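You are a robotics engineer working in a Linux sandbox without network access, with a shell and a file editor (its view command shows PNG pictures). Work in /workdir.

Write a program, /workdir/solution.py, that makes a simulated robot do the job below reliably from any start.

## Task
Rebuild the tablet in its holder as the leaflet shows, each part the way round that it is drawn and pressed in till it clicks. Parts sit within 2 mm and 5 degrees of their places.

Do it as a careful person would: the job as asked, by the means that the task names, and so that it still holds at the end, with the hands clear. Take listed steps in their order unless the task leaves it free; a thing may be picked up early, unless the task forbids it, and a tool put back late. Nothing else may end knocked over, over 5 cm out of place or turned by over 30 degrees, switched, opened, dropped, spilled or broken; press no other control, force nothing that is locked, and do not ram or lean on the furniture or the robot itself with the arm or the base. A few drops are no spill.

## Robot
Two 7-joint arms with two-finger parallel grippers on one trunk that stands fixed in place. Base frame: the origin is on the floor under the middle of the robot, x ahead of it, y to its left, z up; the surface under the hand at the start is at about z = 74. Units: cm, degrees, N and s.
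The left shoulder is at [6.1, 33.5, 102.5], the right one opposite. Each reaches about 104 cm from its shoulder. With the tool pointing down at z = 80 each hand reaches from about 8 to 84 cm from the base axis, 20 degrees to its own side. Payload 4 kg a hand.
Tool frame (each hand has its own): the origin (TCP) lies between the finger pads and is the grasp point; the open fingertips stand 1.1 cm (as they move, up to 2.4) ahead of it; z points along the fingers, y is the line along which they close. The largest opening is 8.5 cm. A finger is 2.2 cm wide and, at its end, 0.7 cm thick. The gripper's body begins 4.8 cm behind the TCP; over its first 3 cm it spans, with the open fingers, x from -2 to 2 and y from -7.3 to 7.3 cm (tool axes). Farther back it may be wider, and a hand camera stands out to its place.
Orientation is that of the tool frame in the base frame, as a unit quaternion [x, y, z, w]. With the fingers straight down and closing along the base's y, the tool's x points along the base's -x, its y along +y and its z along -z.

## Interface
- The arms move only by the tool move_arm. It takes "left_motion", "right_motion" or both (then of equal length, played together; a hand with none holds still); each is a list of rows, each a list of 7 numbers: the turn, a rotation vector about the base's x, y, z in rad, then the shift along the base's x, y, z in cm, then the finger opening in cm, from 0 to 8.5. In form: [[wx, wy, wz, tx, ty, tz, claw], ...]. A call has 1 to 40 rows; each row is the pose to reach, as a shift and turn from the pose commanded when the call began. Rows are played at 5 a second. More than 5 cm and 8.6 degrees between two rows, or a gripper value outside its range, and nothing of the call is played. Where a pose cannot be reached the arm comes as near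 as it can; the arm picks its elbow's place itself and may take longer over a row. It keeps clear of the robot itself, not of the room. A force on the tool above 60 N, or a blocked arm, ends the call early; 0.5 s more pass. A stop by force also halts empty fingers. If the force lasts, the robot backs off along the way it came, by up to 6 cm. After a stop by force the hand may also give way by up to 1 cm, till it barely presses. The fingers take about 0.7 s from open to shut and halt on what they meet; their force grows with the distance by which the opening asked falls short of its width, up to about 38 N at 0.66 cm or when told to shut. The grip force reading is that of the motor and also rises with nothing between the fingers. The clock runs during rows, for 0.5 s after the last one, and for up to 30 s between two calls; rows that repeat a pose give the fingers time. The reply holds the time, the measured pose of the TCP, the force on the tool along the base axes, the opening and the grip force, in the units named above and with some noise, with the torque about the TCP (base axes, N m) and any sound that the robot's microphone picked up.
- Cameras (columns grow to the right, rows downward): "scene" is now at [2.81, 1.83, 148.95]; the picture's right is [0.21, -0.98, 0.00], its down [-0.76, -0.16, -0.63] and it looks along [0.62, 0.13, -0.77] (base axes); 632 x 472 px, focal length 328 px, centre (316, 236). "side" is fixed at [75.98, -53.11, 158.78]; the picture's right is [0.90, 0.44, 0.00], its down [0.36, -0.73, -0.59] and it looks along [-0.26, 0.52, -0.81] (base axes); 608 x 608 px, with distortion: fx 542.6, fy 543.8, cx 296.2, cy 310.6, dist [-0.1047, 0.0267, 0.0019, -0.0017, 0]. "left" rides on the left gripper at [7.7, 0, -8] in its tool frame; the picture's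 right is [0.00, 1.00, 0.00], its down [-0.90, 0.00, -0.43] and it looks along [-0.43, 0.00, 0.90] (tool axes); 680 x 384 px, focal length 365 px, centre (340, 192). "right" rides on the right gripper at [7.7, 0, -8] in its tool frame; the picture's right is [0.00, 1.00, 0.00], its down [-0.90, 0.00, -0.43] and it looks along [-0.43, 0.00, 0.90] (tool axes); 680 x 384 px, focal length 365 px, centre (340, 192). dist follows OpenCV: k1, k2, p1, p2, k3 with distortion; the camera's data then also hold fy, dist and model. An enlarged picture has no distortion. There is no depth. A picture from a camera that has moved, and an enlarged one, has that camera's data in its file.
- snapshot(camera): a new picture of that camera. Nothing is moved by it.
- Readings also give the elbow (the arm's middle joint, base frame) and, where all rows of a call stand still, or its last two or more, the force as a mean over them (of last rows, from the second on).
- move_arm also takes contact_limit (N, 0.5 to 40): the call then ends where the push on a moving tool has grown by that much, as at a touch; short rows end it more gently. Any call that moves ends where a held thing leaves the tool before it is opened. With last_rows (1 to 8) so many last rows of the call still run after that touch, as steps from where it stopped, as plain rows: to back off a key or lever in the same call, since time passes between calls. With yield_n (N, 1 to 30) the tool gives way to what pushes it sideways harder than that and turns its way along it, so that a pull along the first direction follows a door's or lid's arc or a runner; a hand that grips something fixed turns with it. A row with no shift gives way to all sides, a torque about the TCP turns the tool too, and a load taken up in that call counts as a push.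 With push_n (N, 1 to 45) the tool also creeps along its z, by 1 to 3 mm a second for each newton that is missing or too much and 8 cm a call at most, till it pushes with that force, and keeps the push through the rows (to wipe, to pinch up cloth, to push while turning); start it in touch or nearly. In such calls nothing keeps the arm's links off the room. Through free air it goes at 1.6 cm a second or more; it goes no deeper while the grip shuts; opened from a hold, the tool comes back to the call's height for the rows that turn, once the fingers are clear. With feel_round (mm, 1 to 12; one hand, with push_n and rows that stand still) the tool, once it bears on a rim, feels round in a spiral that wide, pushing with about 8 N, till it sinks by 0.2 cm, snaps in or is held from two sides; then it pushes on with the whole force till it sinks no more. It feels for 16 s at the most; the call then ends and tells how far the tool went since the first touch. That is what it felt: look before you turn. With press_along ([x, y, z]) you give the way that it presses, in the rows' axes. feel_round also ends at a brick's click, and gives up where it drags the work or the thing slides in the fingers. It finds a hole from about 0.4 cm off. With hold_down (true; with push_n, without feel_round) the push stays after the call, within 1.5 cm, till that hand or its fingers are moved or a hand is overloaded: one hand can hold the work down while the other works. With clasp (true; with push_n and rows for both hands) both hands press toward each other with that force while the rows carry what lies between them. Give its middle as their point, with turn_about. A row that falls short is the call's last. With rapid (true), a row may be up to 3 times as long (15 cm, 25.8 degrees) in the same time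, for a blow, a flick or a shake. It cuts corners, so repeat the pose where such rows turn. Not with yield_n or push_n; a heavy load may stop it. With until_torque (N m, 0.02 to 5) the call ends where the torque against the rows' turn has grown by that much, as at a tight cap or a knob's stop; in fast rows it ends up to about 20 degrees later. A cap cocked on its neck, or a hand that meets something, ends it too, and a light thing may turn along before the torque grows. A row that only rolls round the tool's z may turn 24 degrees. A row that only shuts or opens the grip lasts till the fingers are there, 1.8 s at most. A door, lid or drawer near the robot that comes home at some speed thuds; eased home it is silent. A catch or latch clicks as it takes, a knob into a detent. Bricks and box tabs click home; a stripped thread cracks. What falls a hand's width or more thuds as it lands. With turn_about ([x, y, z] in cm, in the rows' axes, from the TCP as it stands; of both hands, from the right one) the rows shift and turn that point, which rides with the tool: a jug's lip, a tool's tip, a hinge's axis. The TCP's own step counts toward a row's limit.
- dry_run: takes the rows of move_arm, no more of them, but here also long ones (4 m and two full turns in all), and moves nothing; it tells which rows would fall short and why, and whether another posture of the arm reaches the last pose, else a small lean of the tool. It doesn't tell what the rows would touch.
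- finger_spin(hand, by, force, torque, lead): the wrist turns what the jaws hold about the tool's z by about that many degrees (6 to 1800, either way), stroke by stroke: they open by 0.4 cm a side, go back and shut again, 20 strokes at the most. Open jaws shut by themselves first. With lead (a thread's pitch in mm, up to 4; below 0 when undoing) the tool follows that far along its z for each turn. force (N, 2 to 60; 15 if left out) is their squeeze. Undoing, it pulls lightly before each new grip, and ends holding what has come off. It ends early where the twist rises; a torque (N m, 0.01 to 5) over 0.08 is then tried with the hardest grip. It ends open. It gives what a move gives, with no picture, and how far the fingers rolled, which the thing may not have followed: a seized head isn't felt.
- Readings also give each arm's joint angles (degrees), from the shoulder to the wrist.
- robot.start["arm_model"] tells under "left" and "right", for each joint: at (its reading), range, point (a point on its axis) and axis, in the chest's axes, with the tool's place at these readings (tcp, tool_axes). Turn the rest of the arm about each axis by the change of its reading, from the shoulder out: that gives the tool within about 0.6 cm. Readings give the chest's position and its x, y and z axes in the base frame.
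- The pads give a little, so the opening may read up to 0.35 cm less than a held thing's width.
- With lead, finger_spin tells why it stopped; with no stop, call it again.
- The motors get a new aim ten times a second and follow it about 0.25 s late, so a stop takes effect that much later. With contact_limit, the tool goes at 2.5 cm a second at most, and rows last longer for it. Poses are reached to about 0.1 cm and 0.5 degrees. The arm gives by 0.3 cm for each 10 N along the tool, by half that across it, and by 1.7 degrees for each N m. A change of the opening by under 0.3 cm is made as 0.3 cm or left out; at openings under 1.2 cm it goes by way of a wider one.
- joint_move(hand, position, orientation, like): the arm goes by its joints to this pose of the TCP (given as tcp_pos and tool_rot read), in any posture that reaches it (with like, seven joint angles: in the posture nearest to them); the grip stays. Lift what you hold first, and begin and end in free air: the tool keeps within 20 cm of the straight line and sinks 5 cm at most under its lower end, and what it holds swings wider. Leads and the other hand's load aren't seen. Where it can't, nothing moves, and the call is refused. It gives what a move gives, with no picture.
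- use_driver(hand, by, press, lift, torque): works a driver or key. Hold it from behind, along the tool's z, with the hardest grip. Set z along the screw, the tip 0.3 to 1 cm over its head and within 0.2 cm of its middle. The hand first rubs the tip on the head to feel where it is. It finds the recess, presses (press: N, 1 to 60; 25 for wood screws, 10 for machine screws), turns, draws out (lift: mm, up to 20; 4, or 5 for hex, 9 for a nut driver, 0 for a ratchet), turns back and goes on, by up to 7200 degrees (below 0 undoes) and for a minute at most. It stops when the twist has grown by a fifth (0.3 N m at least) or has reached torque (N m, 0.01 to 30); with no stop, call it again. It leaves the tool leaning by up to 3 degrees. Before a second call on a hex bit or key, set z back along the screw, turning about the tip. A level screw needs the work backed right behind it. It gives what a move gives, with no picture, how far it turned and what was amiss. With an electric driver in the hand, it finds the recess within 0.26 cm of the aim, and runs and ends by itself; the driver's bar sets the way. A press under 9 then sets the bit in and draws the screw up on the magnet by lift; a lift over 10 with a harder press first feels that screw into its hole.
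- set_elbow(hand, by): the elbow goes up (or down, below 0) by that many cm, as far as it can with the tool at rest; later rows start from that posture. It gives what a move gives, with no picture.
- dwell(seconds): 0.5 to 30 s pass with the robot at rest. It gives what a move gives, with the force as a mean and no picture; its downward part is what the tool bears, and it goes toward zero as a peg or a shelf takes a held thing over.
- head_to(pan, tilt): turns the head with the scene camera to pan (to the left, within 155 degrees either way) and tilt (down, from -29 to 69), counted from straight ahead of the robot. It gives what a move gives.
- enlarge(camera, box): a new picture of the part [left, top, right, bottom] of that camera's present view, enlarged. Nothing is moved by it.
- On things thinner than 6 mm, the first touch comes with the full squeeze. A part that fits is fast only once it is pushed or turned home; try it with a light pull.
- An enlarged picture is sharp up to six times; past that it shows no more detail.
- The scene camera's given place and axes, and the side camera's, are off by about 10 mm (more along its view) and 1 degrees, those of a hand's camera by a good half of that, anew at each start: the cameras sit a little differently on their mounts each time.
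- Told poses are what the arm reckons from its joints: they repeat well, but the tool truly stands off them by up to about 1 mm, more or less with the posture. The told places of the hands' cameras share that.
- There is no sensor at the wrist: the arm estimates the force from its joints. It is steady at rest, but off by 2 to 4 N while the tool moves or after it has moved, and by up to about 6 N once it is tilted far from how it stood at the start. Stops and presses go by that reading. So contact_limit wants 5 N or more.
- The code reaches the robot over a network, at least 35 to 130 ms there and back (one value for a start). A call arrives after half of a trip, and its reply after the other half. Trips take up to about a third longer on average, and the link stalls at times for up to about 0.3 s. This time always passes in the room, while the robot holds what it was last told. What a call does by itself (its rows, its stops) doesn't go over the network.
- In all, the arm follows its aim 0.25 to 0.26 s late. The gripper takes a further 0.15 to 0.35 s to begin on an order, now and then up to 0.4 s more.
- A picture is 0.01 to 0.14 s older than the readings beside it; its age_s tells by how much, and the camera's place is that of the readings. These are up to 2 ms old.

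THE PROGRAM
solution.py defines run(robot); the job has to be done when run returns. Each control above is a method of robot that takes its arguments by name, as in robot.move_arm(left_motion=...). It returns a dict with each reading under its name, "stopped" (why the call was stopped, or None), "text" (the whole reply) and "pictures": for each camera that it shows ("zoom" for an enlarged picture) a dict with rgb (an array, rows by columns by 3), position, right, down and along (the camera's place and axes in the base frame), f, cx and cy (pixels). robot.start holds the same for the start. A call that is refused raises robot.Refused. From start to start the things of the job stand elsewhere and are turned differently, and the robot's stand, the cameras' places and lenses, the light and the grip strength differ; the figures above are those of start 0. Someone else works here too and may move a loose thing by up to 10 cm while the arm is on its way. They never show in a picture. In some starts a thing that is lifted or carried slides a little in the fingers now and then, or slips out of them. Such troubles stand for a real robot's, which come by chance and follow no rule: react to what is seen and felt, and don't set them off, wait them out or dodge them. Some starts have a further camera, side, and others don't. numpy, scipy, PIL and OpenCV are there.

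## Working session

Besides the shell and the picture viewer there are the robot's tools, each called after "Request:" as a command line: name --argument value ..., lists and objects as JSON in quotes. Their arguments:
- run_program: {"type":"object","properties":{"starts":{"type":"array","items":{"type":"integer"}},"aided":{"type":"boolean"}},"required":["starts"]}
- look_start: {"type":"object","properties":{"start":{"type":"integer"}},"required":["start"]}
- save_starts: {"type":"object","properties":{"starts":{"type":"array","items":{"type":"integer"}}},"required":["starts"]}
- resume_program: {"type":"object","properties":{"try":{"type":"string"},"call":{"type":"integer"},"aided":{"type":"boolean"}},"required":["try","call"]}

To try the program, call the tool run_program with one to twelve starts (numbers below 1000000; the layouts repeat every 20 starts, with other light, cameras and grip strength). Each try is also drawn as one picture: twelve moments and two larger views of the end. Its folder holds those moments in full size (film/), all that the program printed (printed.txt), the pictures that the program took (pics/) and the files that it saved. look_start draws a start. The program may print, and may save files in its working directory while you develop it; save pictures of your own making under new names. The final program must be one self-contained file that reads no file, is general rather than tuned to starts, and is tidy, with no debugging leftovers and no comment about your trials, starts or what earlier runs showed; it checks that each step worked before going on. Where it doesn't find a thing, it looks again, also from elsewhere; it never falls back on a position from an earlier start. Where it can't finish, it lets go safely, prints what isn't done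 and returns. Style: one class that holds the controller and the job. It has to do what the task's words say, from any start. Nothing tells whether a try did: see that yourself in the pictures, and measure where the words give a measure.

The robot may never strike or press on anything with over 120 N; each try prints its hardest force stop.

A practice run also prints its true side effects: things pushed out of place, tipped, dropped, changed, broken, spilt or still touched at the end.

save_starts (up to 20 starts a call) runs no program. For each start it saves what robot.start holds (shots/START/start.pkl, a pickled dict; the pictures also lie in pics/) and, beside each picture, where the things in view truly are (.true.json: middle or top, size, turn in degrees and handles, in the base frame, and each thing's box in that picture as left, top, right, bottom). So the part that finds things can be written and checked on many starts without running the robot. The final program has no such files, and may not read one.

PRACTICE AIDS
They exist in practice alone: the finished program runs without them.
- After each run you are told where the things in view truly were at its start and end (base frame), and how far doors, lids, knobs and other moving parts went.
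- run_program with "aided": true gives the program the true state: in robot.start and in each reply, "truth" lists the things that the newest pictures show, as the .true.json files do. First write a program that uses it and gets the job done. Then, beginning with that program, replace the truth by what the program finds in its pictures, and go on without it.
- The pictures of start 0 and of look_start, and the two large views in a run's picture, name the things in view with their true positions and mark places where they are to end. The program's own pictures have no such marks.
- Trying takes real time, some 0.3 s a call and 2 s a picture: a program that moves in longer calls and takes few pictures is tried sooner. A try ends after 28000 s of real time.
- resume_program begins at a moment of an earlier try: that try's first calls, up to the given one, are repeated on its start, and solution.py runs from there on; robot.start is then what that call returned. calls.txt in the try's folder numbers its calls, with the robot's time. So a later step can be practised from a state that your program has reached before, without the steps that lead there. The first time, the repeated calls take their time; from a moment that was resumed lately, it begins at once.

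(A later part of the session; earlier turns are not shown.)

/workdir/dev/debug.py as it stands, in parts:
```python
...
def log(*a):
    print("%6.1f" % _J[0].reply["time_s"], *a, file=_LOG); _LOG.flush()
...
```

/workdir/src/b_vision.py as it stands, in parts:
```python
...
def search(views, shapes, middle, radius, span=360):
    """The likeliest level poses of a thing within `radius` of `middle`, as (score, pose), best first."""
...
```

View /workdir/dev/a.png

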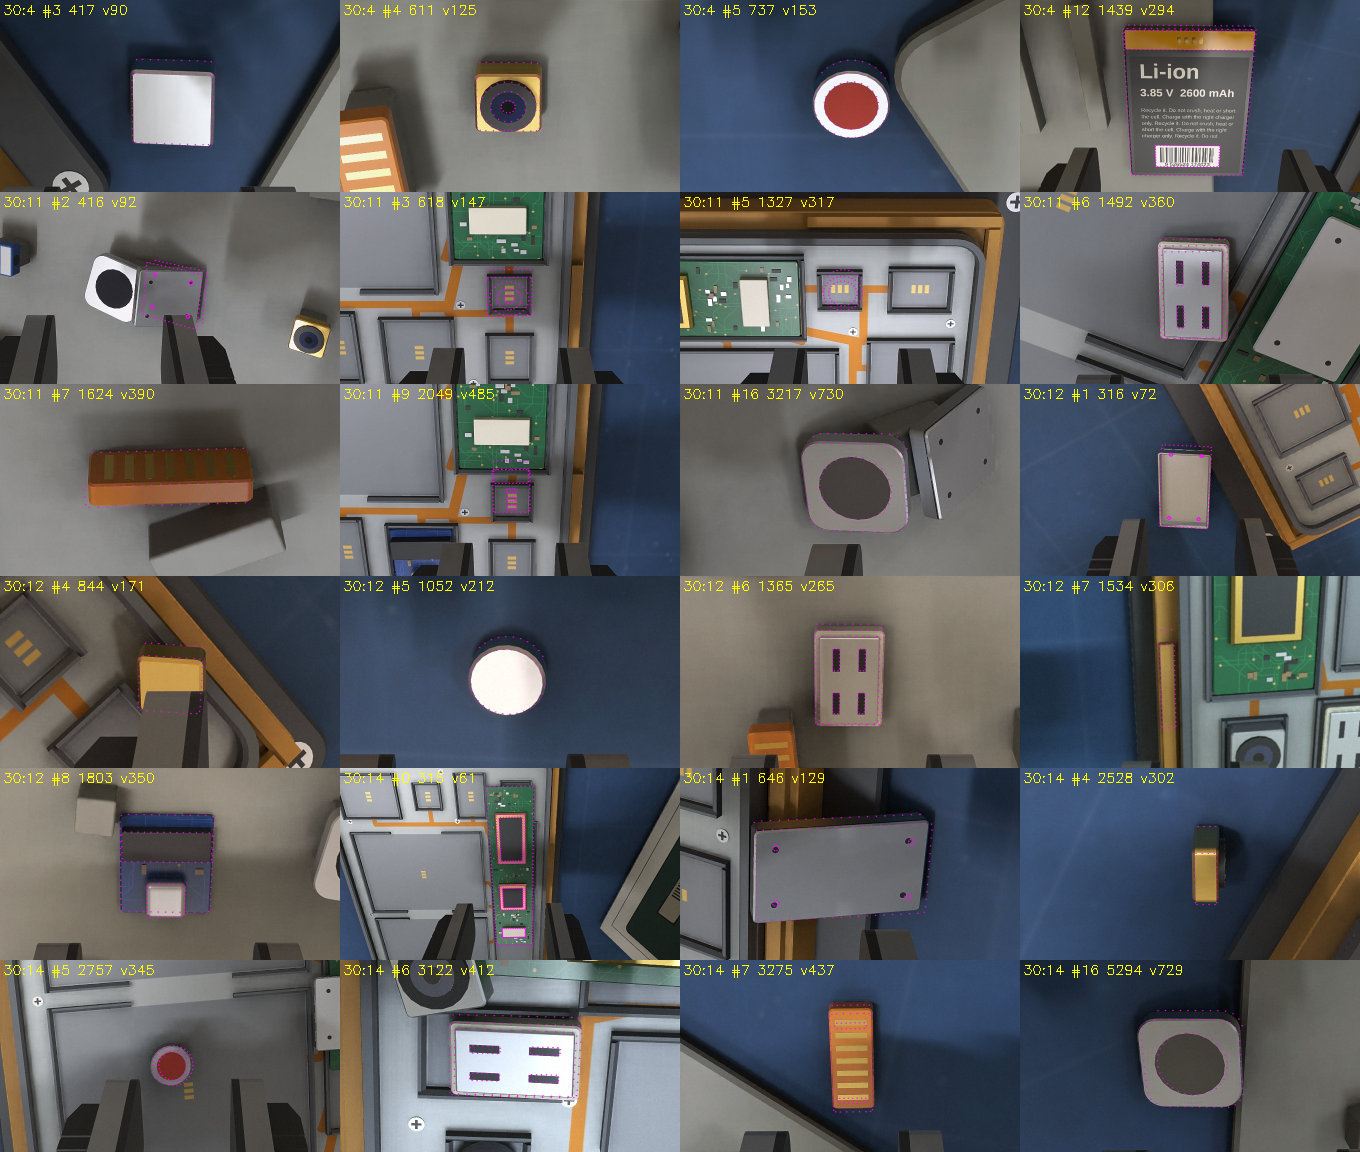

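```bash
cd /workdir && cat > dev/recs.py <<'E'
import sys,re,glob,numpy as np
T=[];F=[];M=[]
for d in sorted(glob.glob('/workdir/runs/%03d_*'%int(sys.argv[1]))):
    C=[];seen=set()
    for l in open(d+'/log.txt'):
        w=l.split()
        if ' STEP ' in l: step=w[2]; name=' '.join(w[3:-2])
        elif len(w)>2 and w[1]=='lie':
            p=[float(x) for x in re.search(r'\[(.*)\]',l)[1].split()]; C.append((w[2],float(w[3]),float(w[4]),float(w[6]),int(w[7]),p))
        elif 'RECOGNISE' in l:
            tr=eval(l.split('truth')[1]); ok=[c for c in C if c[4]]
            q=lambda c:c[1]+c[2]+.25*(c[0]=='UP')
            near=lambda c:[t for t in tr if np.hypot(t[0][0]-c[5][0],t[0][1]-c[5][1])<1.0]
            fmt=lambda c:'%s#%s %s %s %.2f %.2f n%.2f'%(d.split('start')[1],step,name[:9],c[0],c[1],c[2],c[3])
            if tr:
                b=max(ok,key=q) if ok else None
                if b and q(b)>1.15:
                    s=fmt(b)+(' t%d'%near(b)[0][2] if near(b) else ''); key=(step,b[0],bool(near(b)),round(b[5][0]),round(b[5][1]))
                    if key not in seen: (T if near(b) else F).append((b[1],s)); seen.add(key)
                if not(b and q(b)>1.15 and near(b)):
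                    g=[c for c in C if near(c)]
                    if g and ('m',step) not in seen: c=max(g,key=q); M.append((0,fmt(c)+' t%d ok%d'%(near(c)[0][2],c[4]))); seen.add(('m',step))
            C=[]
print('TRUE',len(T),'lowest:'); print(' | '.join(s for _,s in sorted(T)[:28]))
print('wrong lie:',' | '.join(s for _,s in T if ('UP' in s and int(s.split(' t')[-1])>50) or ('DOWN' in s and int(s.split(' t')[-1])<130) or ('EDGE' in s and abs(int(s.split(' t')[-1])-90)>40)))
print('FALSE'); print(' | '.join(s for _,s in sorted(F)))
print('MISSED'); print(' | '.join(s for _,s in M))
E
python3 dev/recs.py 30; python3 dev/why.py "lie flat" 30:4 30:11 30:12 30:14 >/dev/null
```

```text
TRUE 95 lowest:
4#13 battery UP 0.48 1.00 n0.98 t0 | 11#2 small shi UP 0.50 0.63 n0.82 t44 | 14#14 back cove UP 0.50 1.00 n0.91 t0 | 11#2 small shi UP 0.52 0.68 n0.72 t44 | 14#13 battery UP 0.52 1.00 n0.60 t0 | 11#0 main boar UP 0.56 1.00 n1.00 t9 | 12#8 charging  UP 0.56 0.98 n0.89 t0 | 12#12 battery UP 0.57 0.93 n0.99 t21 | 12#4 small cam DOWN 0.58 0.92 n0.99 t148 | 4#0 main boar UP 0.58 1.00 n0.67 t0 | 11#12 battery UP 0.59 0.80 n0.97 t28 | 11#8 charging  UP 0.59 0.98 n1.00 t0 | 14#12 battery UP 0.60 0.99 n0.96 t4 | 12#13 battery UP 0.61 0.98 n0.97 t5 | 4#12 battery UP 0.61 1.00 n0.97 t0 | 4#8 charging  UP 0.61 0.99 n0.94 t0 | 12#8 charging  UP 0.62 0.97 n0.98 t0 | 14#6 card read DOWN 0.62 0.95 n0.94 t161 | 14#8 charging  UP 0.62 0.80 n0.98 t28 | 11#16 camera wi UP 0.64 0.72 n0.00 t34 | 14#1 wide shie UP 0.64 0.75 n0.90 t38 | 12#0 main boar UP 0.65 1.00 n0.95 t0 | 11#2 small shi UP 0.66 0.78 n0.91 t42 | 12#10 loudspeak EDGE 0.66 0.95 n0.99 t90 | 12#11 loudspeak DOWN 0.66 0.98 n0.95 t180 | 12#10 loudspeak EDGE 0.67 0.94 n0.95 t90 | 14#0 main boar UP 0.68 1.00 n0.95 t1 | 12#10 loudspeak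 EDGE 0.69 0.94 n0.78 t90
wrong lie: 12#1 wide shie UP 0.80 0.76 n1.00 t170 | 12#1 wide shie UP 0.80 0.77 n1.00 t170 | 12#1 wide shie UP 0.79 0.75 n0.62 t180
FALSE
11#9 headphone UP 0.29 0.82 n0.00 | 11#5 vibration UP 0.30 0.70 n0.00 | 11#9 headphone UP 0.31 0.70 n0.00 | 11#5 vibration UP 0.34 0.69 n0.00 | 11#9 headphone UP 0.35 0.73 n0.00 | 11#9 headphone UP 0.36 0.74 n0.00 | 11#9 headphone UP 0.38 0.74 n0.00 | 11#4 small cam UP 0.45 0.61 n0.00 | 11#3 large cam UP 0.53 0.73 n0.00 | 14#11 loudspeak EDGE 0.53 0.97 n1.00 | 12#7 antenna EDGE 0.55 0.90 n1.00 | 12#7 antenna EDGE 0.56 0.91 n0.98 | 12#5 vibration EDGE 0.57 0.60 n0.59 | 11#5 vibration EDGE 0.59 0.67 n1.00 | 11#5 vibration EDGE 0.60 0.60 n1.00 | 12#7 antenna EDGE 0.60 0.97 n1.00 | 12#7 antenna EDGE 0.61 0.96 n1.00 | 12#7 antenna EDGE 0.63 0.96 n1.00 | 11#11 loudspeak UP 0.65 0.87 n0.00 | 11#11 loudspeak UP 0.67 0.90 n0.00 | 11#11 loudspeak UP 0.70 0.89 n0.00 | 14#1 wide shie EDGE 0.74 0.96 n0.47 | 11#16 camera wi DOWN 0.75 0.84 n0.90 | 11#16 camera wi DOWN 0.81 0.98 n1.00 | 11#16 camera wi DOWN 0.85 0.96 n0.61
MISSED
11#5 vibration DOWN 0.37 0.72 n0.51 t90 ok1 | 11#16 camera wi UP 0.69 0.73 n0.75 t35 ok1 | 12#7 antenna EDGE 0.77 1.00 n0.00 t90 ok0 | 14#1 wide shie UP 0.61 0.70 n0.86 t41 ok1 | 14#5 vibration EDGE 0.53 0.55 n0.66 t90 ok1
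```

View /workdir/dev/a.png

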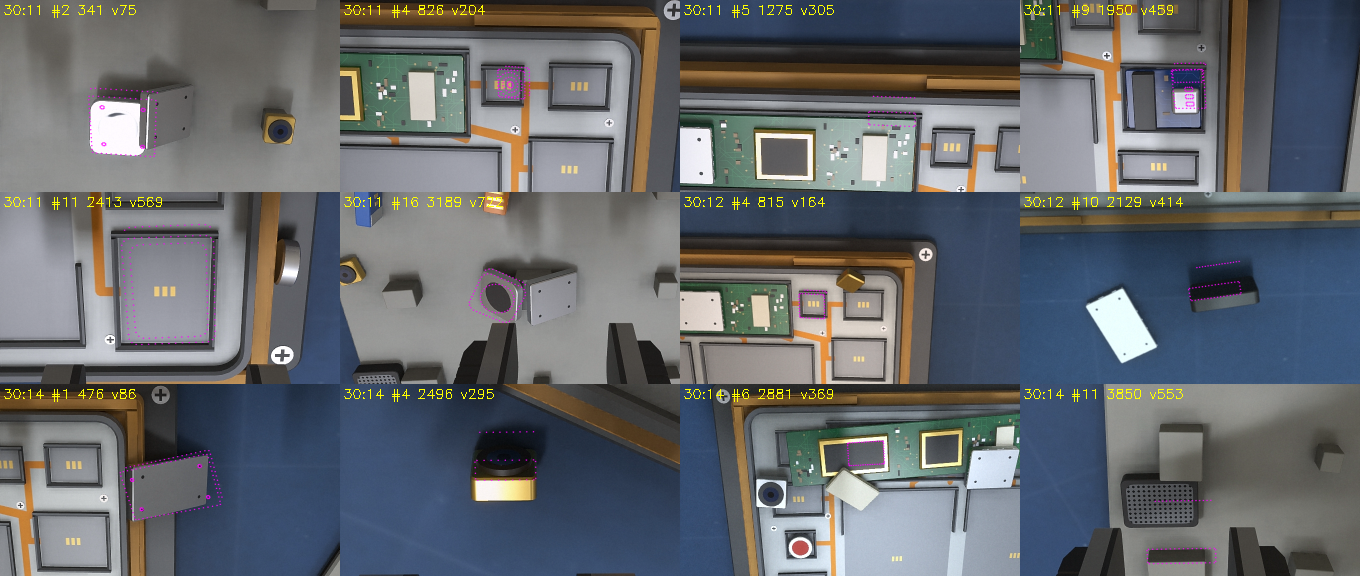

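```bash
cd /workdir && wc -l src/* && ls dev
```

```text
   81 src/a_models.py
  241 src/b_vision.py
   90 src/b_zparts.py
  879 src/c_job.py
 1291 total
a.png
b.png
ba.py
base.py
big.png
build.py
cam0_left.npy
cam0_right.npy
cover.png
debug.py
drops.py
ed.py
lg.sh
lib.py
m.py
meas.py
mock.py
p1.py
p_cover.py
p_drop.py
p_flip.py
recs.py
resume.sh
sheet.py
show.py
small.png
small_side.png
sum.py
t1.py
t2.py
t3.py
t4.py
t5.py
t6.py
t7.py
tablet.png
top.py
top2.py
tr.py
v.py
views.py
why.py
```

```bash
cd /workdir && cat src/a_models.py src/b_zparts.py
```

```text
"""Rebuilds a tablet in its holder with two arms that are guided by their hand cameras.

Lengths are in cm, angles in degrees and poses are 4x4 matrices. A thing's own frame has
u to the right and v up as the leaflet draws it, and its origin under its middle.
"""
import itertools
from contextlib import suppress
from types import SimpleNamespace as Record

import cv2
import numpy as np
from scipy.optimize import least_squares
from scipy.spatial.transform import Rotation


# ---------------------------------------------------------------- poses

def shift(x=0.0, y=0.0, z=0.0):
    pose = np.eye(4)
    pose[:3, 3] = x, y, z
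    return pose


def turn(x=0.0, y=0.0, z=0.0):
    pose = np.eye(4)
    pose[:3, :3] = Rotation.from_rotvec([x, y, z], degrees=True).as_matrix()
    return pose


def from_vector(vector):
    return shift(*vector[:3]) @ turn(*vector[3:])


def to_vector(pose):
    return np.r_[pose[:3, 3], Rotation.from_matrix(pose[:3, :3]).as_rotvec(degrees=True)]


def carry_points(pose, points):
    return np.asarray(points, float) @ pose[:3, :3].T + pose[:3, 3]


def yaw_of(pose):
    return np.degrees(np.arctan2(pose[1, 0], pose[0, 0]))


def tilt_of(pose):
    return np.degrees(np.arccos(np.clip(pose[2, 2], -1, 1)))


def levelled(pose, height=None):
    return shift(*pose[:2, 3], pose[2, 3] if height is None else height) @ turn(z=yaw_of(pose))


inverse, norm = np.linalg.inv, np.linalg.norm


# ---------------------------------------------------------------- what the things look like

SILVER, GREY, DARK, BLACK = (195, 197, 200), (130, 131, 136), (65, 65, 68), (25, 25, 28)
GOLD, ORANGE, RED, CREAM = (215, 175, 75), (205, 125, 45), (195, 55, 50), (225, 220, 205)
BLUE, NAVY, GREEN, TEAL = (55, 88, 170), (40, 48, 85), (50, 122, 75), (65, 135, 115)


def box(u, v, width, depth, top, colour, corner=0.0, foot=None):
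    """A rounded rectangle at the height `top`; with `foot` it has sides that reach down to there."""
    return Record(middle=np.array([u, v]), half=np.array([width, depth]) / 2, top=top,
                  colour=colour, corner=corner, foot=foot)


def disc(u, v, radius, top, colour, foot=None):
    return box(u, v, 2 * radius, 2 * radius, top, colour, radius, foot)


def shield_shapes(width):
    holes = [disc(u * (width / 2 - 0.4), v, 0.06, 0.4, DARK) for u in (-1, 1) for v in (-0.6, 0.6)]
    return [box(0, 0, width, 2.0, 0.4, SILVER, 0.08, 0)] + holes


def camera_shapes(width, body, top, colour):
    return [box(0, 0, width, width, body, colour, 0.1, 0), disc(0, 0, 0.42 * width, top, DARK),
            disc(0, 0, 0.26 * width, top, NAVY), disc(0, 0, 0.105 * width, top, BLACK)]


# ---------------------------------------------------------------- the tablet and its parts

def part(name, shapes, span=360, across="uv", low=-0.05, clear=0.3, presses=((0, 0),), spread=0.0,
         foot=0.0, likeness=0.72):
    """A kind of part, and how it is handled.

    span: the turn after which it looks the same; across: the axes along which the jaws may close;
    low: the fingertips' height over its foot when they hold it; clear: their height over its base when
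    they let go; presses: where to press it in; spread: the opening for drawing it along by its top;
    likeness: the least match of its edges that counts as finding it.
    """
    return Record(name=name, shapes=shapes, edges=edges_of(shapes), span=span, across=across, low=low,
                  clear=clear, presses=presses, spread=spread, foot=foot, likeness=likeness,
                  half=shapes[0].half, height=max(shape.top for shape in shapes))


def lies_of(thing):
    """The ways in which a part can lie, each as a kind of its own: face up, face down, and on an edge."""
    body, (width, depth), height = thing.shapes[0], 2 * thing.half, thing.height
    back = box(0, 0, width, depth, height, body.colour, body.corner, height - body.top)
    edges = [box(0, 0, length, body.top, tall, body.colour, 0, 0) for length, tall in {(width, depth), (depth, width)}
             if body.top > 0.15 * tall and length < 8]
    return [thing, part(thing.name, [back], min(thing.span, 180), "vu" if depth < width else "uv"),
            *[part(thing.name, [edge], 180, "u") for edge in edges]]


BOARD = part("main board", [
    box(0, 0, 11.2, 2.6, 0.12, GREEN, 0.1), box(4.3, 0, 0.8, 1.6, 0.35, CREAM),
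    box(-2.6, 0, 3.03, 1.63, 0.4, GOLD), box(-2.6, 0, 2.7, 1.3, 0.41, DARK),
    box(1.4, 0, 1.83, 1.63, 0.4, GOLD), box(1.4, 0, 1.5, 1.3, 0.41, DARK)],
    across="v", low=-0.3, clear=0.42, presses=((-0.4, 0), (-2.6, 0), (1.4, 0)), spread=3.3)
WIDE_SHIELD = part("wide shield", shield_shapes(3.4), 180, clear=0.36)
SMALL_SHIELD = part("small shield", shield_shapes(2.2), 180, "v", clear=0.36)
LARGE_CAMERA = part("large camera", camera_shapes(1.4, 0.48, 0.6, SILVER), 90, "u", 0.02)
SMALL_CAMERA = part("small camera", camera_shapes(1.0, 0.4, 0.5, GOLD), 90, "u")
MOTOR = part("vibration motor", [disc(0, 0, 0.6, 0.4, SILVER, 0), disc(0, 0, 0.42, 0.4, RED)], 1)
READER = part("card reader", [
    box(0, 0, 2.23, 1.43, 0.28, CREAM, 0.1, 0), box(0, 0, 2.02, 1.22, 0.38, SILVER),
    *[box(u, v, 0.5, 0.14, 0.4, DARK) for u in (-0.5, 0.5) for v in (-0.26, 0.26)]], 180, "v", -0.17)
ANTENNA = part("antenna", [
    box(0, 0, 2.4, 0.9, 0.4, ORANGE, 0.1, 0), *[box(0.3 * k, 0, 0.13, 0.66, 0.4, GOLD) for k in range(-3, 4)]],
    180, "v")
CHARGER = part("charging board", [
    box(0, 0, 2.4, 2.0, 0.12, BLUE, 0.1), box(-0.6, 0, 0.7, 1.9, 0.46, DARK),
    box(0.73, 0, 0.84, 0.84, 0.42, SILVER, 0.1)], across="v", low=-0.25)
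SOCKET = part("headphone socket", [
    box(0, 0, 1.6, 1.2, 0.55, BLUE, 0.1, 0), box(0.52, 0, 0.48, 1.08, 0.55, SILVER),
    *[box(u, 0, 0.16, 0.28, 0.55, GOLD) for u in (-0.6, -0.3, 0)]], low=0.08, clear=0.44)
SPEAKER = part("loudspeaker", [
    box(0, 0, 2.2, 3.0, 0.6, DARK, 0.25, 0), box(0, 0, 1.8, 2.6, 0.6, GREY, 0.25)], 180, "u", 0.12, 0.44)
BATTERY = part("battery", [
    box(0, 0, 5.42, 7.42, 0.46, DARK, 0.1, 0.04), box(0, 3.22, 5.26, 0.82, 0.5, GOLD),
    box(0, -2.52, 3.0, 1.22, 0.5, SILVER)],
    across="u", low=0.0, clear=0.54, presses=((0, 0), (0, 2), (0, -2)), spread=3.3)
PLATE = part("white plate", [
    box(0, 0, 9.0, 2.6, 0.4, CREAM, 0.3, 0), *[box(0.4 * k, 0, 0.12, 1.8, 0.4, GREY) for k in range(-3, 4)]],
    180, "v", clear=0.25, presses=((0, 0), (-3, 0), (3, 0)), spread=6.0)
WINDOW = part("camera window", [
    box(0, 0, 2.0, 2.0, 0.4, SILVER, 0.4, 0), disc(0, 0, 0.7, 0.4, BLACK)], 90, clear=0.25)
COVER = part("back cover", [  # its origin lies on its upper face
    box(0, 0, 20.36, 12.56, -0.05, TEAL, 0.9), disc(-8, 4.4, 0.6, 0, DARK), box(0, -2.2, 8.8, 2.4, 0, (55, 105, 92))],
    presses=((0, 0.6), (-5, 1), (5, 1)), spread=8.5, foot=-0.65, likeness=0.55)
for ribbed in (ANTENNA, PLATE):  # evenly spaced ribs would also match one rib further on
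    ribbed.edges = edges_of([*ribbed.shapes[:2], ribbed.shapes[-1]])
THICKNESS, NEAR_EDGE, FAR_EDGE = 0.65, np.array([0, -6.1, -0.65]), np.array([0, 6.28, -0.5])

POCKETS = [(BOARD, -0.8, 4.2), (LARGE_CAMERA, -8, 4.4), (SMALL_CAMERA, 6, 4.5), (MOTOR, -8, -0.5),
           (READER, -8, 1.9), (ANTENNA, 8, -0.9), (CHARGER, 8.2, 1.6), (SOCKET, 8.4, 4.5),
           (SPEAKER, -8, -3.8), (SPEAKER, 8, -3.8), (BATTERY, -3.1, -1.5), (BATTERY, 3.1, -1.5)]
FLOOR = box(0, 0, 19.8, 12.0, 0, (150, 152, 152), 0.6)
TRACES = [box(u, -0.7, 0.25, 6.0, 0, ORANGE) for u in (-6.4, 6.4)]
MARKS = [box(u, v, 0.53, 0.28, 0, GOLD) for _, u, v in POCKETS]
SCREWS = [disc(u, v, 0.15, 0.02, (230, 230, 230))
          for u, v in ((-6.6, 1), (-9.3, 0.4), (-6.6, -5.2), (0, -5.6), (6.6, -5.2), (6.4, 3), (9.4, 3.3))]
TABLET = part("tablet", [
    box(0, 0, 21.2, 13.4, 0, ORANGE), box(0, 0, 20.4, 12.6, 0.37, DARK, 0.9), FLOOR, *TRACES,
    *[box(u, v, *(2 * p.half + rim), 0, colour) for p, u, v in POCKETS for rim, colour in ((0.3, DARK), (0, GREY))],
    *MARKS])
TABLET.edges = edges_of([FLOOR, *TRACES, *MARKS, *SCREWS])[len(edges_of([FLOOR])):]
TABLET.edges = TABLET.edges[(abs(abs(TABLET.edges[:, 0]) - 6.4) > 0.1) | (abs(TABLET.edges[:, 4]) < 0.99)]

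# The leaflet's steps: a part, what it goes into, and its place there.
STEPS = [(thing, TABLET, shift(u, v)) for thing, u, v in POCKETS]
STEPS[1:1] = [(WIDE_SHIELD, BOARD, shift(-2.6, 0, 0.12)), (SMALL_SHIELD, BOARD, shift(1.4, 0, 0.12))]
STEPS += [(COVER, TABLET, shift(z=0.87)), (PLATE, COVER, shift(0, -2.2)), (WINDOW, COVER, shift(-8, 4.4))]

STAND, PEDESTAL, MAT, TABLE = 1.3, -0.45, -1.65, -1.95  # where loose parts lie, from the tablet's floor
DETENT = 0.1                                # a part lies this high in its place until it is pressed in
```

```bash
cd /workdir && cat src/b_vision.py
```

```text
# ---------------------------------------------------------------- pictures

def outline(shape, spacing):
    """Points along a shape's edge and their outward normals."""
    points, normals = [], []
    inner = shape.half - shape.corner
    for quarter, sign in enumerate(np.array([(1, 1), (-1, 1), (-1, -1), (1, -1)])):
        axis = quarter % 2
        count = int(round(2 * inner[1 - axis] / spacing))
        normal = np.eye(2)[axis] * sign
        for k in range(count):
            along = inner[1 - axis] * ((2 * k + 1) / count - 1)
            points.append(normal * shape.half + np.eye(2)[1 - axis] * along)
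            normals.append(normal)
        count = int(np.ceil(1.5 * shape.corner / spacing))
        for k in range(count):
            angle = np.pi / 2 * (quarter + (k + 0.5) / count)
            normals.append(np.array([np.cos(angle), np.sin(angle)]))
            points.append(inner * sign + shape.corner * normals[-1])
    return shape.middle + np.reshape(points, (-1, 2)), np.reshape(normals, (-1, 2))


def outside(shape, points):
    """How far points lie outside a shape."""
    beyond = abs(points - shape.middle) - shape.half + shape.corner
    return norm(np.maximum(beyond, 0), axis=-1) + np.minimum(beyond.max(-1), 0) - shape.corner


def edges_of(shapes):
    """Rows of point, normal, whether the edge is a side's foot, and the step in colour across it."""
    rows = []
    for index, shape in enumerate(shapes):
        under = [other for other in shapes[:index] if outside(other, shape.middle) < 0]
        step = np.log(np.add(under[-1].colour, 25) / np.add(shape.colour, 25)) if under else np.zeros(3)
        points, normals = outline(shape, 0.04 + 0.08 * np.sqrt(shape.half.sum()))
        bevel = 0.0 if shape.foot is None else 0.022
        rows += [[*(p - bevel * n), shape.top, *n, 0, 0, *step] for p, n in zip(points, normals)]
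        if bevel:
            rows += [[*p, shape.foot + bevel, *n, 0, 1, *step] for p, n in zip(points, normals)]
    return np.array(rows)


def project(view, points):
    local = (np.asarray(points, float) - view.pose[:3, 3]) @ view.pose[:3, :3]
    return view.centre + view.f * local[..., :2] / np.maximum(local[..., 2:], 0.1)


def corners_of(thing, margin):
    return [(*(thing.half + margin) * (u, v), z) for u in (-1, 1) for v in (-1, 1) for z in (thing.foot, thing.height)]


def hide(view, pose, points):
    """Marks the part of a picture that a body covers."""
    cv2.fillConvexPoly(view.clear, cv2.convexHull(project(view, carry_points(pose, points)).astype(np.int32)), 0)


def sample(image, pixels):
    pixels = (np.clip(pixels, -9, 9999) - 0.5).astype(np.float32)
    return cv2.remap(image, pixels[..., 0], pixels[..., 1], cv2.INTER_LINEAR)


def softened(view, place, size):
    """The picture, blurred by about `size` cm as seen at a place."""
    return cv2.GaussianBlur(view.rgb, (0, 0), max(0.5, size * view.f / norm(place - view.pose[:3, 3])))


def edge_profiles(views, edges, pose, reach):
    """For each edge point in sight: the contrast along a line across it, and how the pose moves it."""
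    contrasts, slopes = [np.zeros((0, 41))], [np.zeros((0, 6))]
    for view in views:
        rays = edges[:, :3] - carry_points(inverse(pose), view.pose[:3, 3])
        facing = -np.sum(rays * edges[:, 3:6], 1) / norm(rays, axis=1)
        clear = sample(view.clear, project(view, carry_points(pose, edges[:, :3]))[None])[0] > 0.99
        keep = clear & ((edges[:, 6] == 0) | (facing > 0.2))
        if not keep.any():
            continue
        points, normals, rays = edges[keep, :3], edges[keep, 3:6], rays[keep]
        lines = points[:, None] + normals[:, None] * (np.arange(-21, 22) * reach / 20)[:, None]
        blur = max(0.02, reach / 18)
        colours = sample(softened(view, pose[:3, 3], blur), project(view, carry_points(pose, lines)))
        steps = (colours[:, 2:] - colours[:, :-2]) / (colours.mean(axis=1, keepdims=True) + 25)
        contrast = norm(steps, axis=2) * max(blur, 0.8 * norm(rays, axis=1).mean() / view.f) / (reach / 10)
        wanted = edges[keep, None, 7:]
        alike = (np.sum(steps * wanted, 2) + 1e-9) / (norm(steps, axis=2) * norm(wanted, axis=2) + 1e-9)
        contrast *= np.clip(1.3 * alike, 0.15, 1)
        seen = normals - np.outer(np.sum(normals * rays, 1) / rays[:, 2], [0, 0, 1])
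        contrasts.append(contrast)
        slopes.append(np.c_[seen, np.radians(np.cross(points, seen))])
    return np.vstack(contrasts), np.vstack(slopes)


def guesses(views, edges, pose, reach, angle):
    """The few shifts and turns of a pose, in its own plane, that put its edges on the most contrast."""
    contrast, slopes = edge_profiles(views, edges, pose, reach)
    if len(contrast) < 12:
        return []
    angle = min(angle, 0.7 * reach / max(abs(slopes[:, 5]).max(), 1e-3))
    shifts = np.linspace(-0.8, 0.8, 25) * reach
    grid = np.array(list(itertools.product(shifts, shifts, np.linspace(-angle, angle, 13))))
    index = np.rint(grid @ slopes[:, [0, 1, 5]].T * 20 / reach).astype(int) + 21
    strength = np.pad(contrast / (contrast + 0.06), ((0, 0), (1, 1)), mode="mean")
    votes, best = strength[np.arange(len(strength)), np.clip(index, 0, 42)].sum(1), []
    enough = 0.8 * votes.max()
    while len(best) < 4 and votes.max() >= enough > 0:
        u, v, yaw = grid[votes.argmax()]
        best.append(pose @ shift(u, v) @ turn(z=yaw))
        votes[np.hypot(grid[:, 0] - u, grid[:, 1] - v) < max(0.1, 0.2 * reach)] = 0
    return best


def refine(views, edges, pose, reach, expected, spread):
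    """Pulls a pose onto the nearest edges. Gives it with the share of edge points that then match."""
    spread = np.maximum(spread, 1e-4)
    for span in [reach / 3 ** k for k in range(1, 4) if reach / 3 ** k > 0.15] + [0.12, 0.1]:
        contrast, slopes = edge_profiles(views, edges, pose, span)
        if len(contrast) < 12:
            return pose, 0.0
        offsets, rows, step = np.linspace(-span, span, 41), np.arange(len(contrast)), np.zeros(6)
        peaks = contrast[:, 1:-1] * (contrast[:, 1:-1] >= contrast[:, :-2]) * (contrast[:, 1:-1] > contrast[:, 2:])
        moved = to_vector(inverse(expected) @ pose)
        for width in np.array([0.4, 0.35, 0.3, 0.3, 0.3]) * span:
            near = np.exp(-0.5 * ((offsets[1:-1] - (slopes @ step)[:, None]) / (1.2 * width)) ** 2)
            best = (peaks * near).argmax(1) + 1
            before, peak, after = (contrast[rows, best + k] for k in (-1, 0, 1))
            between = np.clip((after - before) / (4 * peak - 2 * before - 2 * after + 1e-9), -1, 1)
            found = offsets[best] + between * span / 20
            weight = peak / (peak + 0.06) / (1 + ((found - slopes @ step) / width) ** 2) / (0.5 * span) ** 2
            step = np.linalg.solve(slopes.T * weight @ slopes + np.diag(spread ** -2.0),
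                                   slopes.T * weight @ found - moved / spread ** 2)
        pose = pose @ from_vector(step)
    return pose, np.mean((abs(found - slopes @ step) < 0.04) * np.minimum(peak / 0.05, 1))


def fit(views, edges, pose, reach, spread):
    """The pose within `reach` that lays a thing's edges on those in the pictures, and how well (0 to 1).

    `spread` says how uncertain each of the pose's six values is.
    """
    fits = [refine(views, edges, guess, reach, pose, spread)
            for guess in guesses(views, edges, pose, reach, 3 * spread[5])]
    return max(fits, key=lambda entry: entry[1], default=(pose, 0.0))


def at_height(view, pose, height):
    """The pose slid along its line of sight to another height."""
    ray = pose[:3, 3] - view.pose[:3, 3]
    return shift(*ray * (height - pose[2, 3]) / ray[2]) @ pose


def features(image):
    """Edge directions regardless of sign, and colour regardless of brightness."""
    light = np.log(cv2.GaussianBlur(image, (0, 0), 0.6) + 25)
    gx, gy = (cv2.Sobel(light, cv2.CV_32F, *order, scale=1 / 8) for order in ((1, 0), (0, 1)))
    square = np.sum(gx * gx + gy * gy, 2)
    direction = np.dstack([np.sum(gx * gx - gy * gy, 2), np.sum(2 * gx * gy, 2)]) / (square + 0.01)[..., None]
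    colour = np.dstack([light[..., 0] - light[..., 1], light[..., 2] - light[..., :2].mean(2)])
    return cv2.GaussianBlur(direction, (0, 0), 0.8), colour


def floor_grid(half, scale):
    u, v = (np.arange(-round(h * scale), round(h * scale) + 1) / scale for h in half)
    return np.dstack([*np.meshgrid(u, v), np.zeros((len(v), len(u)))])


def drawing(shapes, scale):
    """A thing's picture from above, and the mask of its footprint."""
    grid = floor_grid(shapes[0].half + 4 / scale, scale)[..., :2]
    image, covers = np.full((*grid.shape[:2], 3), GREY, np.float32), []
    for shape in shapes:
        covers.append(outside(shape, grid) * scale)
        image += (np.clip(0.5 - covers[-1], 0, 1)[..., None] * (shape.colour - image)).astype(np.float32)
    return image, (covers[0] < 2).astype(np.float32), (covers[0] < -1).astype(np.float32)


def search(views, shapes, middle, radius, span=360):
    """The likeliest level poses of a thing within `radius` of `middle`, as (score, pose), best first."""
    size, top = norm(shapes[0].half), shapes[0].top
    scale = min(14.0, 26 / size ** 0.7)
    image, footprint, body = drawing(shapes, scale)
    direction, colour = features(image)
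    direction, colour = direction * footprint[..., None], colour * body[..., None]
    grid = floor_grid([radius + size] * 2, scale) + [0, 0, top]
    images = [softened(view, middle, 0.35 / scale) for view in views]

    def match(picture, pattern):
        return cv2.matchTemplate(picture, np.ascontiguousarray(pattern), cv2.TM_CCORR)

    found = []
    for yaw in np.arange(0, min(span, 90), 10 if size < 2.5 else 5):
        frame = shift(*middle) @ turn(z=yaw)
        above, clear = np.zeros(grid.shape, np.float32), np.zeros(grid.shape[:2], np.float32)
        for view, rgb in zip(views, images):
            pixels = project(view, carry_points(frame, grid))
            fresh = (sample(view.clear, pixels) > 0.99) & (clear == 0)
            above[fresh], clear[fresh] = sample(rgb, pixels)[fresh], 1
        seen_direction, seen_colour = features(above)
        seen_direction *= cv2.erode(clear, np.ones((7, 7)))[..., None]
        for quarter in range(max(1, span // 90)):
            lines, tint, wide, inner = (np.rot90(a, -quarter) for a in (direction, colour, footprint, body))
            energy = match(np.sum(seen_direction ** 2, 2), wide) + 0.1 * np.sum(lines ** 2)
            score = match(seen_direction, lines * (-1) ** quarter) / np.sqrt(energy * np.sum(lines ** 2))
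            unlike = match(np.sum(seen_colour ** 2, 2), inner) - 2 * match(seen_colour, tint) + np.sum(tint ** 2)
            score -= 0.8 * np.sqrt(np.maximum(unlike, 0) / inner.sum()) / (1 + norm(tint) / np.sqrt(inner.sum()))
            for _ in range(4):
                _, value, _, spot = cv2.minMaxLoc(score)
                place = (np.array(spot) - (np.array(score.shape[::-1]) - 1) / 2) / scale
                found.append((value, frame @ shift(*place) @ turn(z=90 * quarter)))
                cv2.circle(score, spot, int(shapes[0].half.min() * scale) + 1, -9, -1)
    best = []
    for value, pose in sorted(found, key=lambda entry: -entry[0]):
        if all(norm(pose[:2, 3] - other[:2, 3]) > shapes[0].half.min() for _, other in best):
            best.append((value, pose))
    return best[:6]


def changes(before, after, height):
    """The patches, on a level at that height, in which two pictures from about one place differ.

    Also notes in the later picture where all is as it was.
    """
    rows, columns = after.clear.shape
    pixels = np.dstack(np.meshgrid(np.arange(2 * columns), np.arange(2 * rows))) / 2 + 0.25
    rays = np.dstack([(pixels - after.centre) / after.f, np.ones(pixels.shape[:2])]) @ after.pose[:3, :3].T
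    places = after.pose[:3, 3] + rays * (height - after.pose[2, 3]) / np.minimum(rays[..., 2:], -0.2)
    old, new = (np.log(sample(cv2.GaussianBlur(view.rgb, (0, 0), 1.2), project(view, places)) + 25)
                for view in (before, after))
    clear = sample(before.clear, project(before, places)) * sample(after.clear, pixels) > 0.99
    for channel in range(3):
        exposure = np.polyfit(*(np.float64(image[clear, channel][::7]) for image in (old, new)), 2)
        old[..., channel] = np.polyval(exposure, old[..., channel])
    cell = (after.pose[2, 3] - height) / after.f / 2
    flicker = 0.25 * cv2.morphologyEx(old, cv2.MORPH_GRADIENT, np.ones((9, 9))).max(2)  # of thin lines and edges
    excess = abs(new - old).max(2) - flicker
    changed = cv2.morphologyEx(np.uint8(clear & (excess > 0.06)), cv2.MORPH_OPEN, np.ones((5, 5)))
    after.same = np.float32(clear & (cv2.dilate(changed, np.ones((3, 3))) == 0))[::2, ::2]
    count, labels = cv2.connectedComponents(cv2.dilate(changed, np.ones((13, 13))))
    patches = [places[(labels == label) & (changed > 0)] for label in range(1, count)]
    return [Record(area=len(points) * cell ** 2, place=(points.min(0) + points.max(0)) / 2,
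                   radius=np.ptp(points, axis=0).max() / 2) for points in patches]
```

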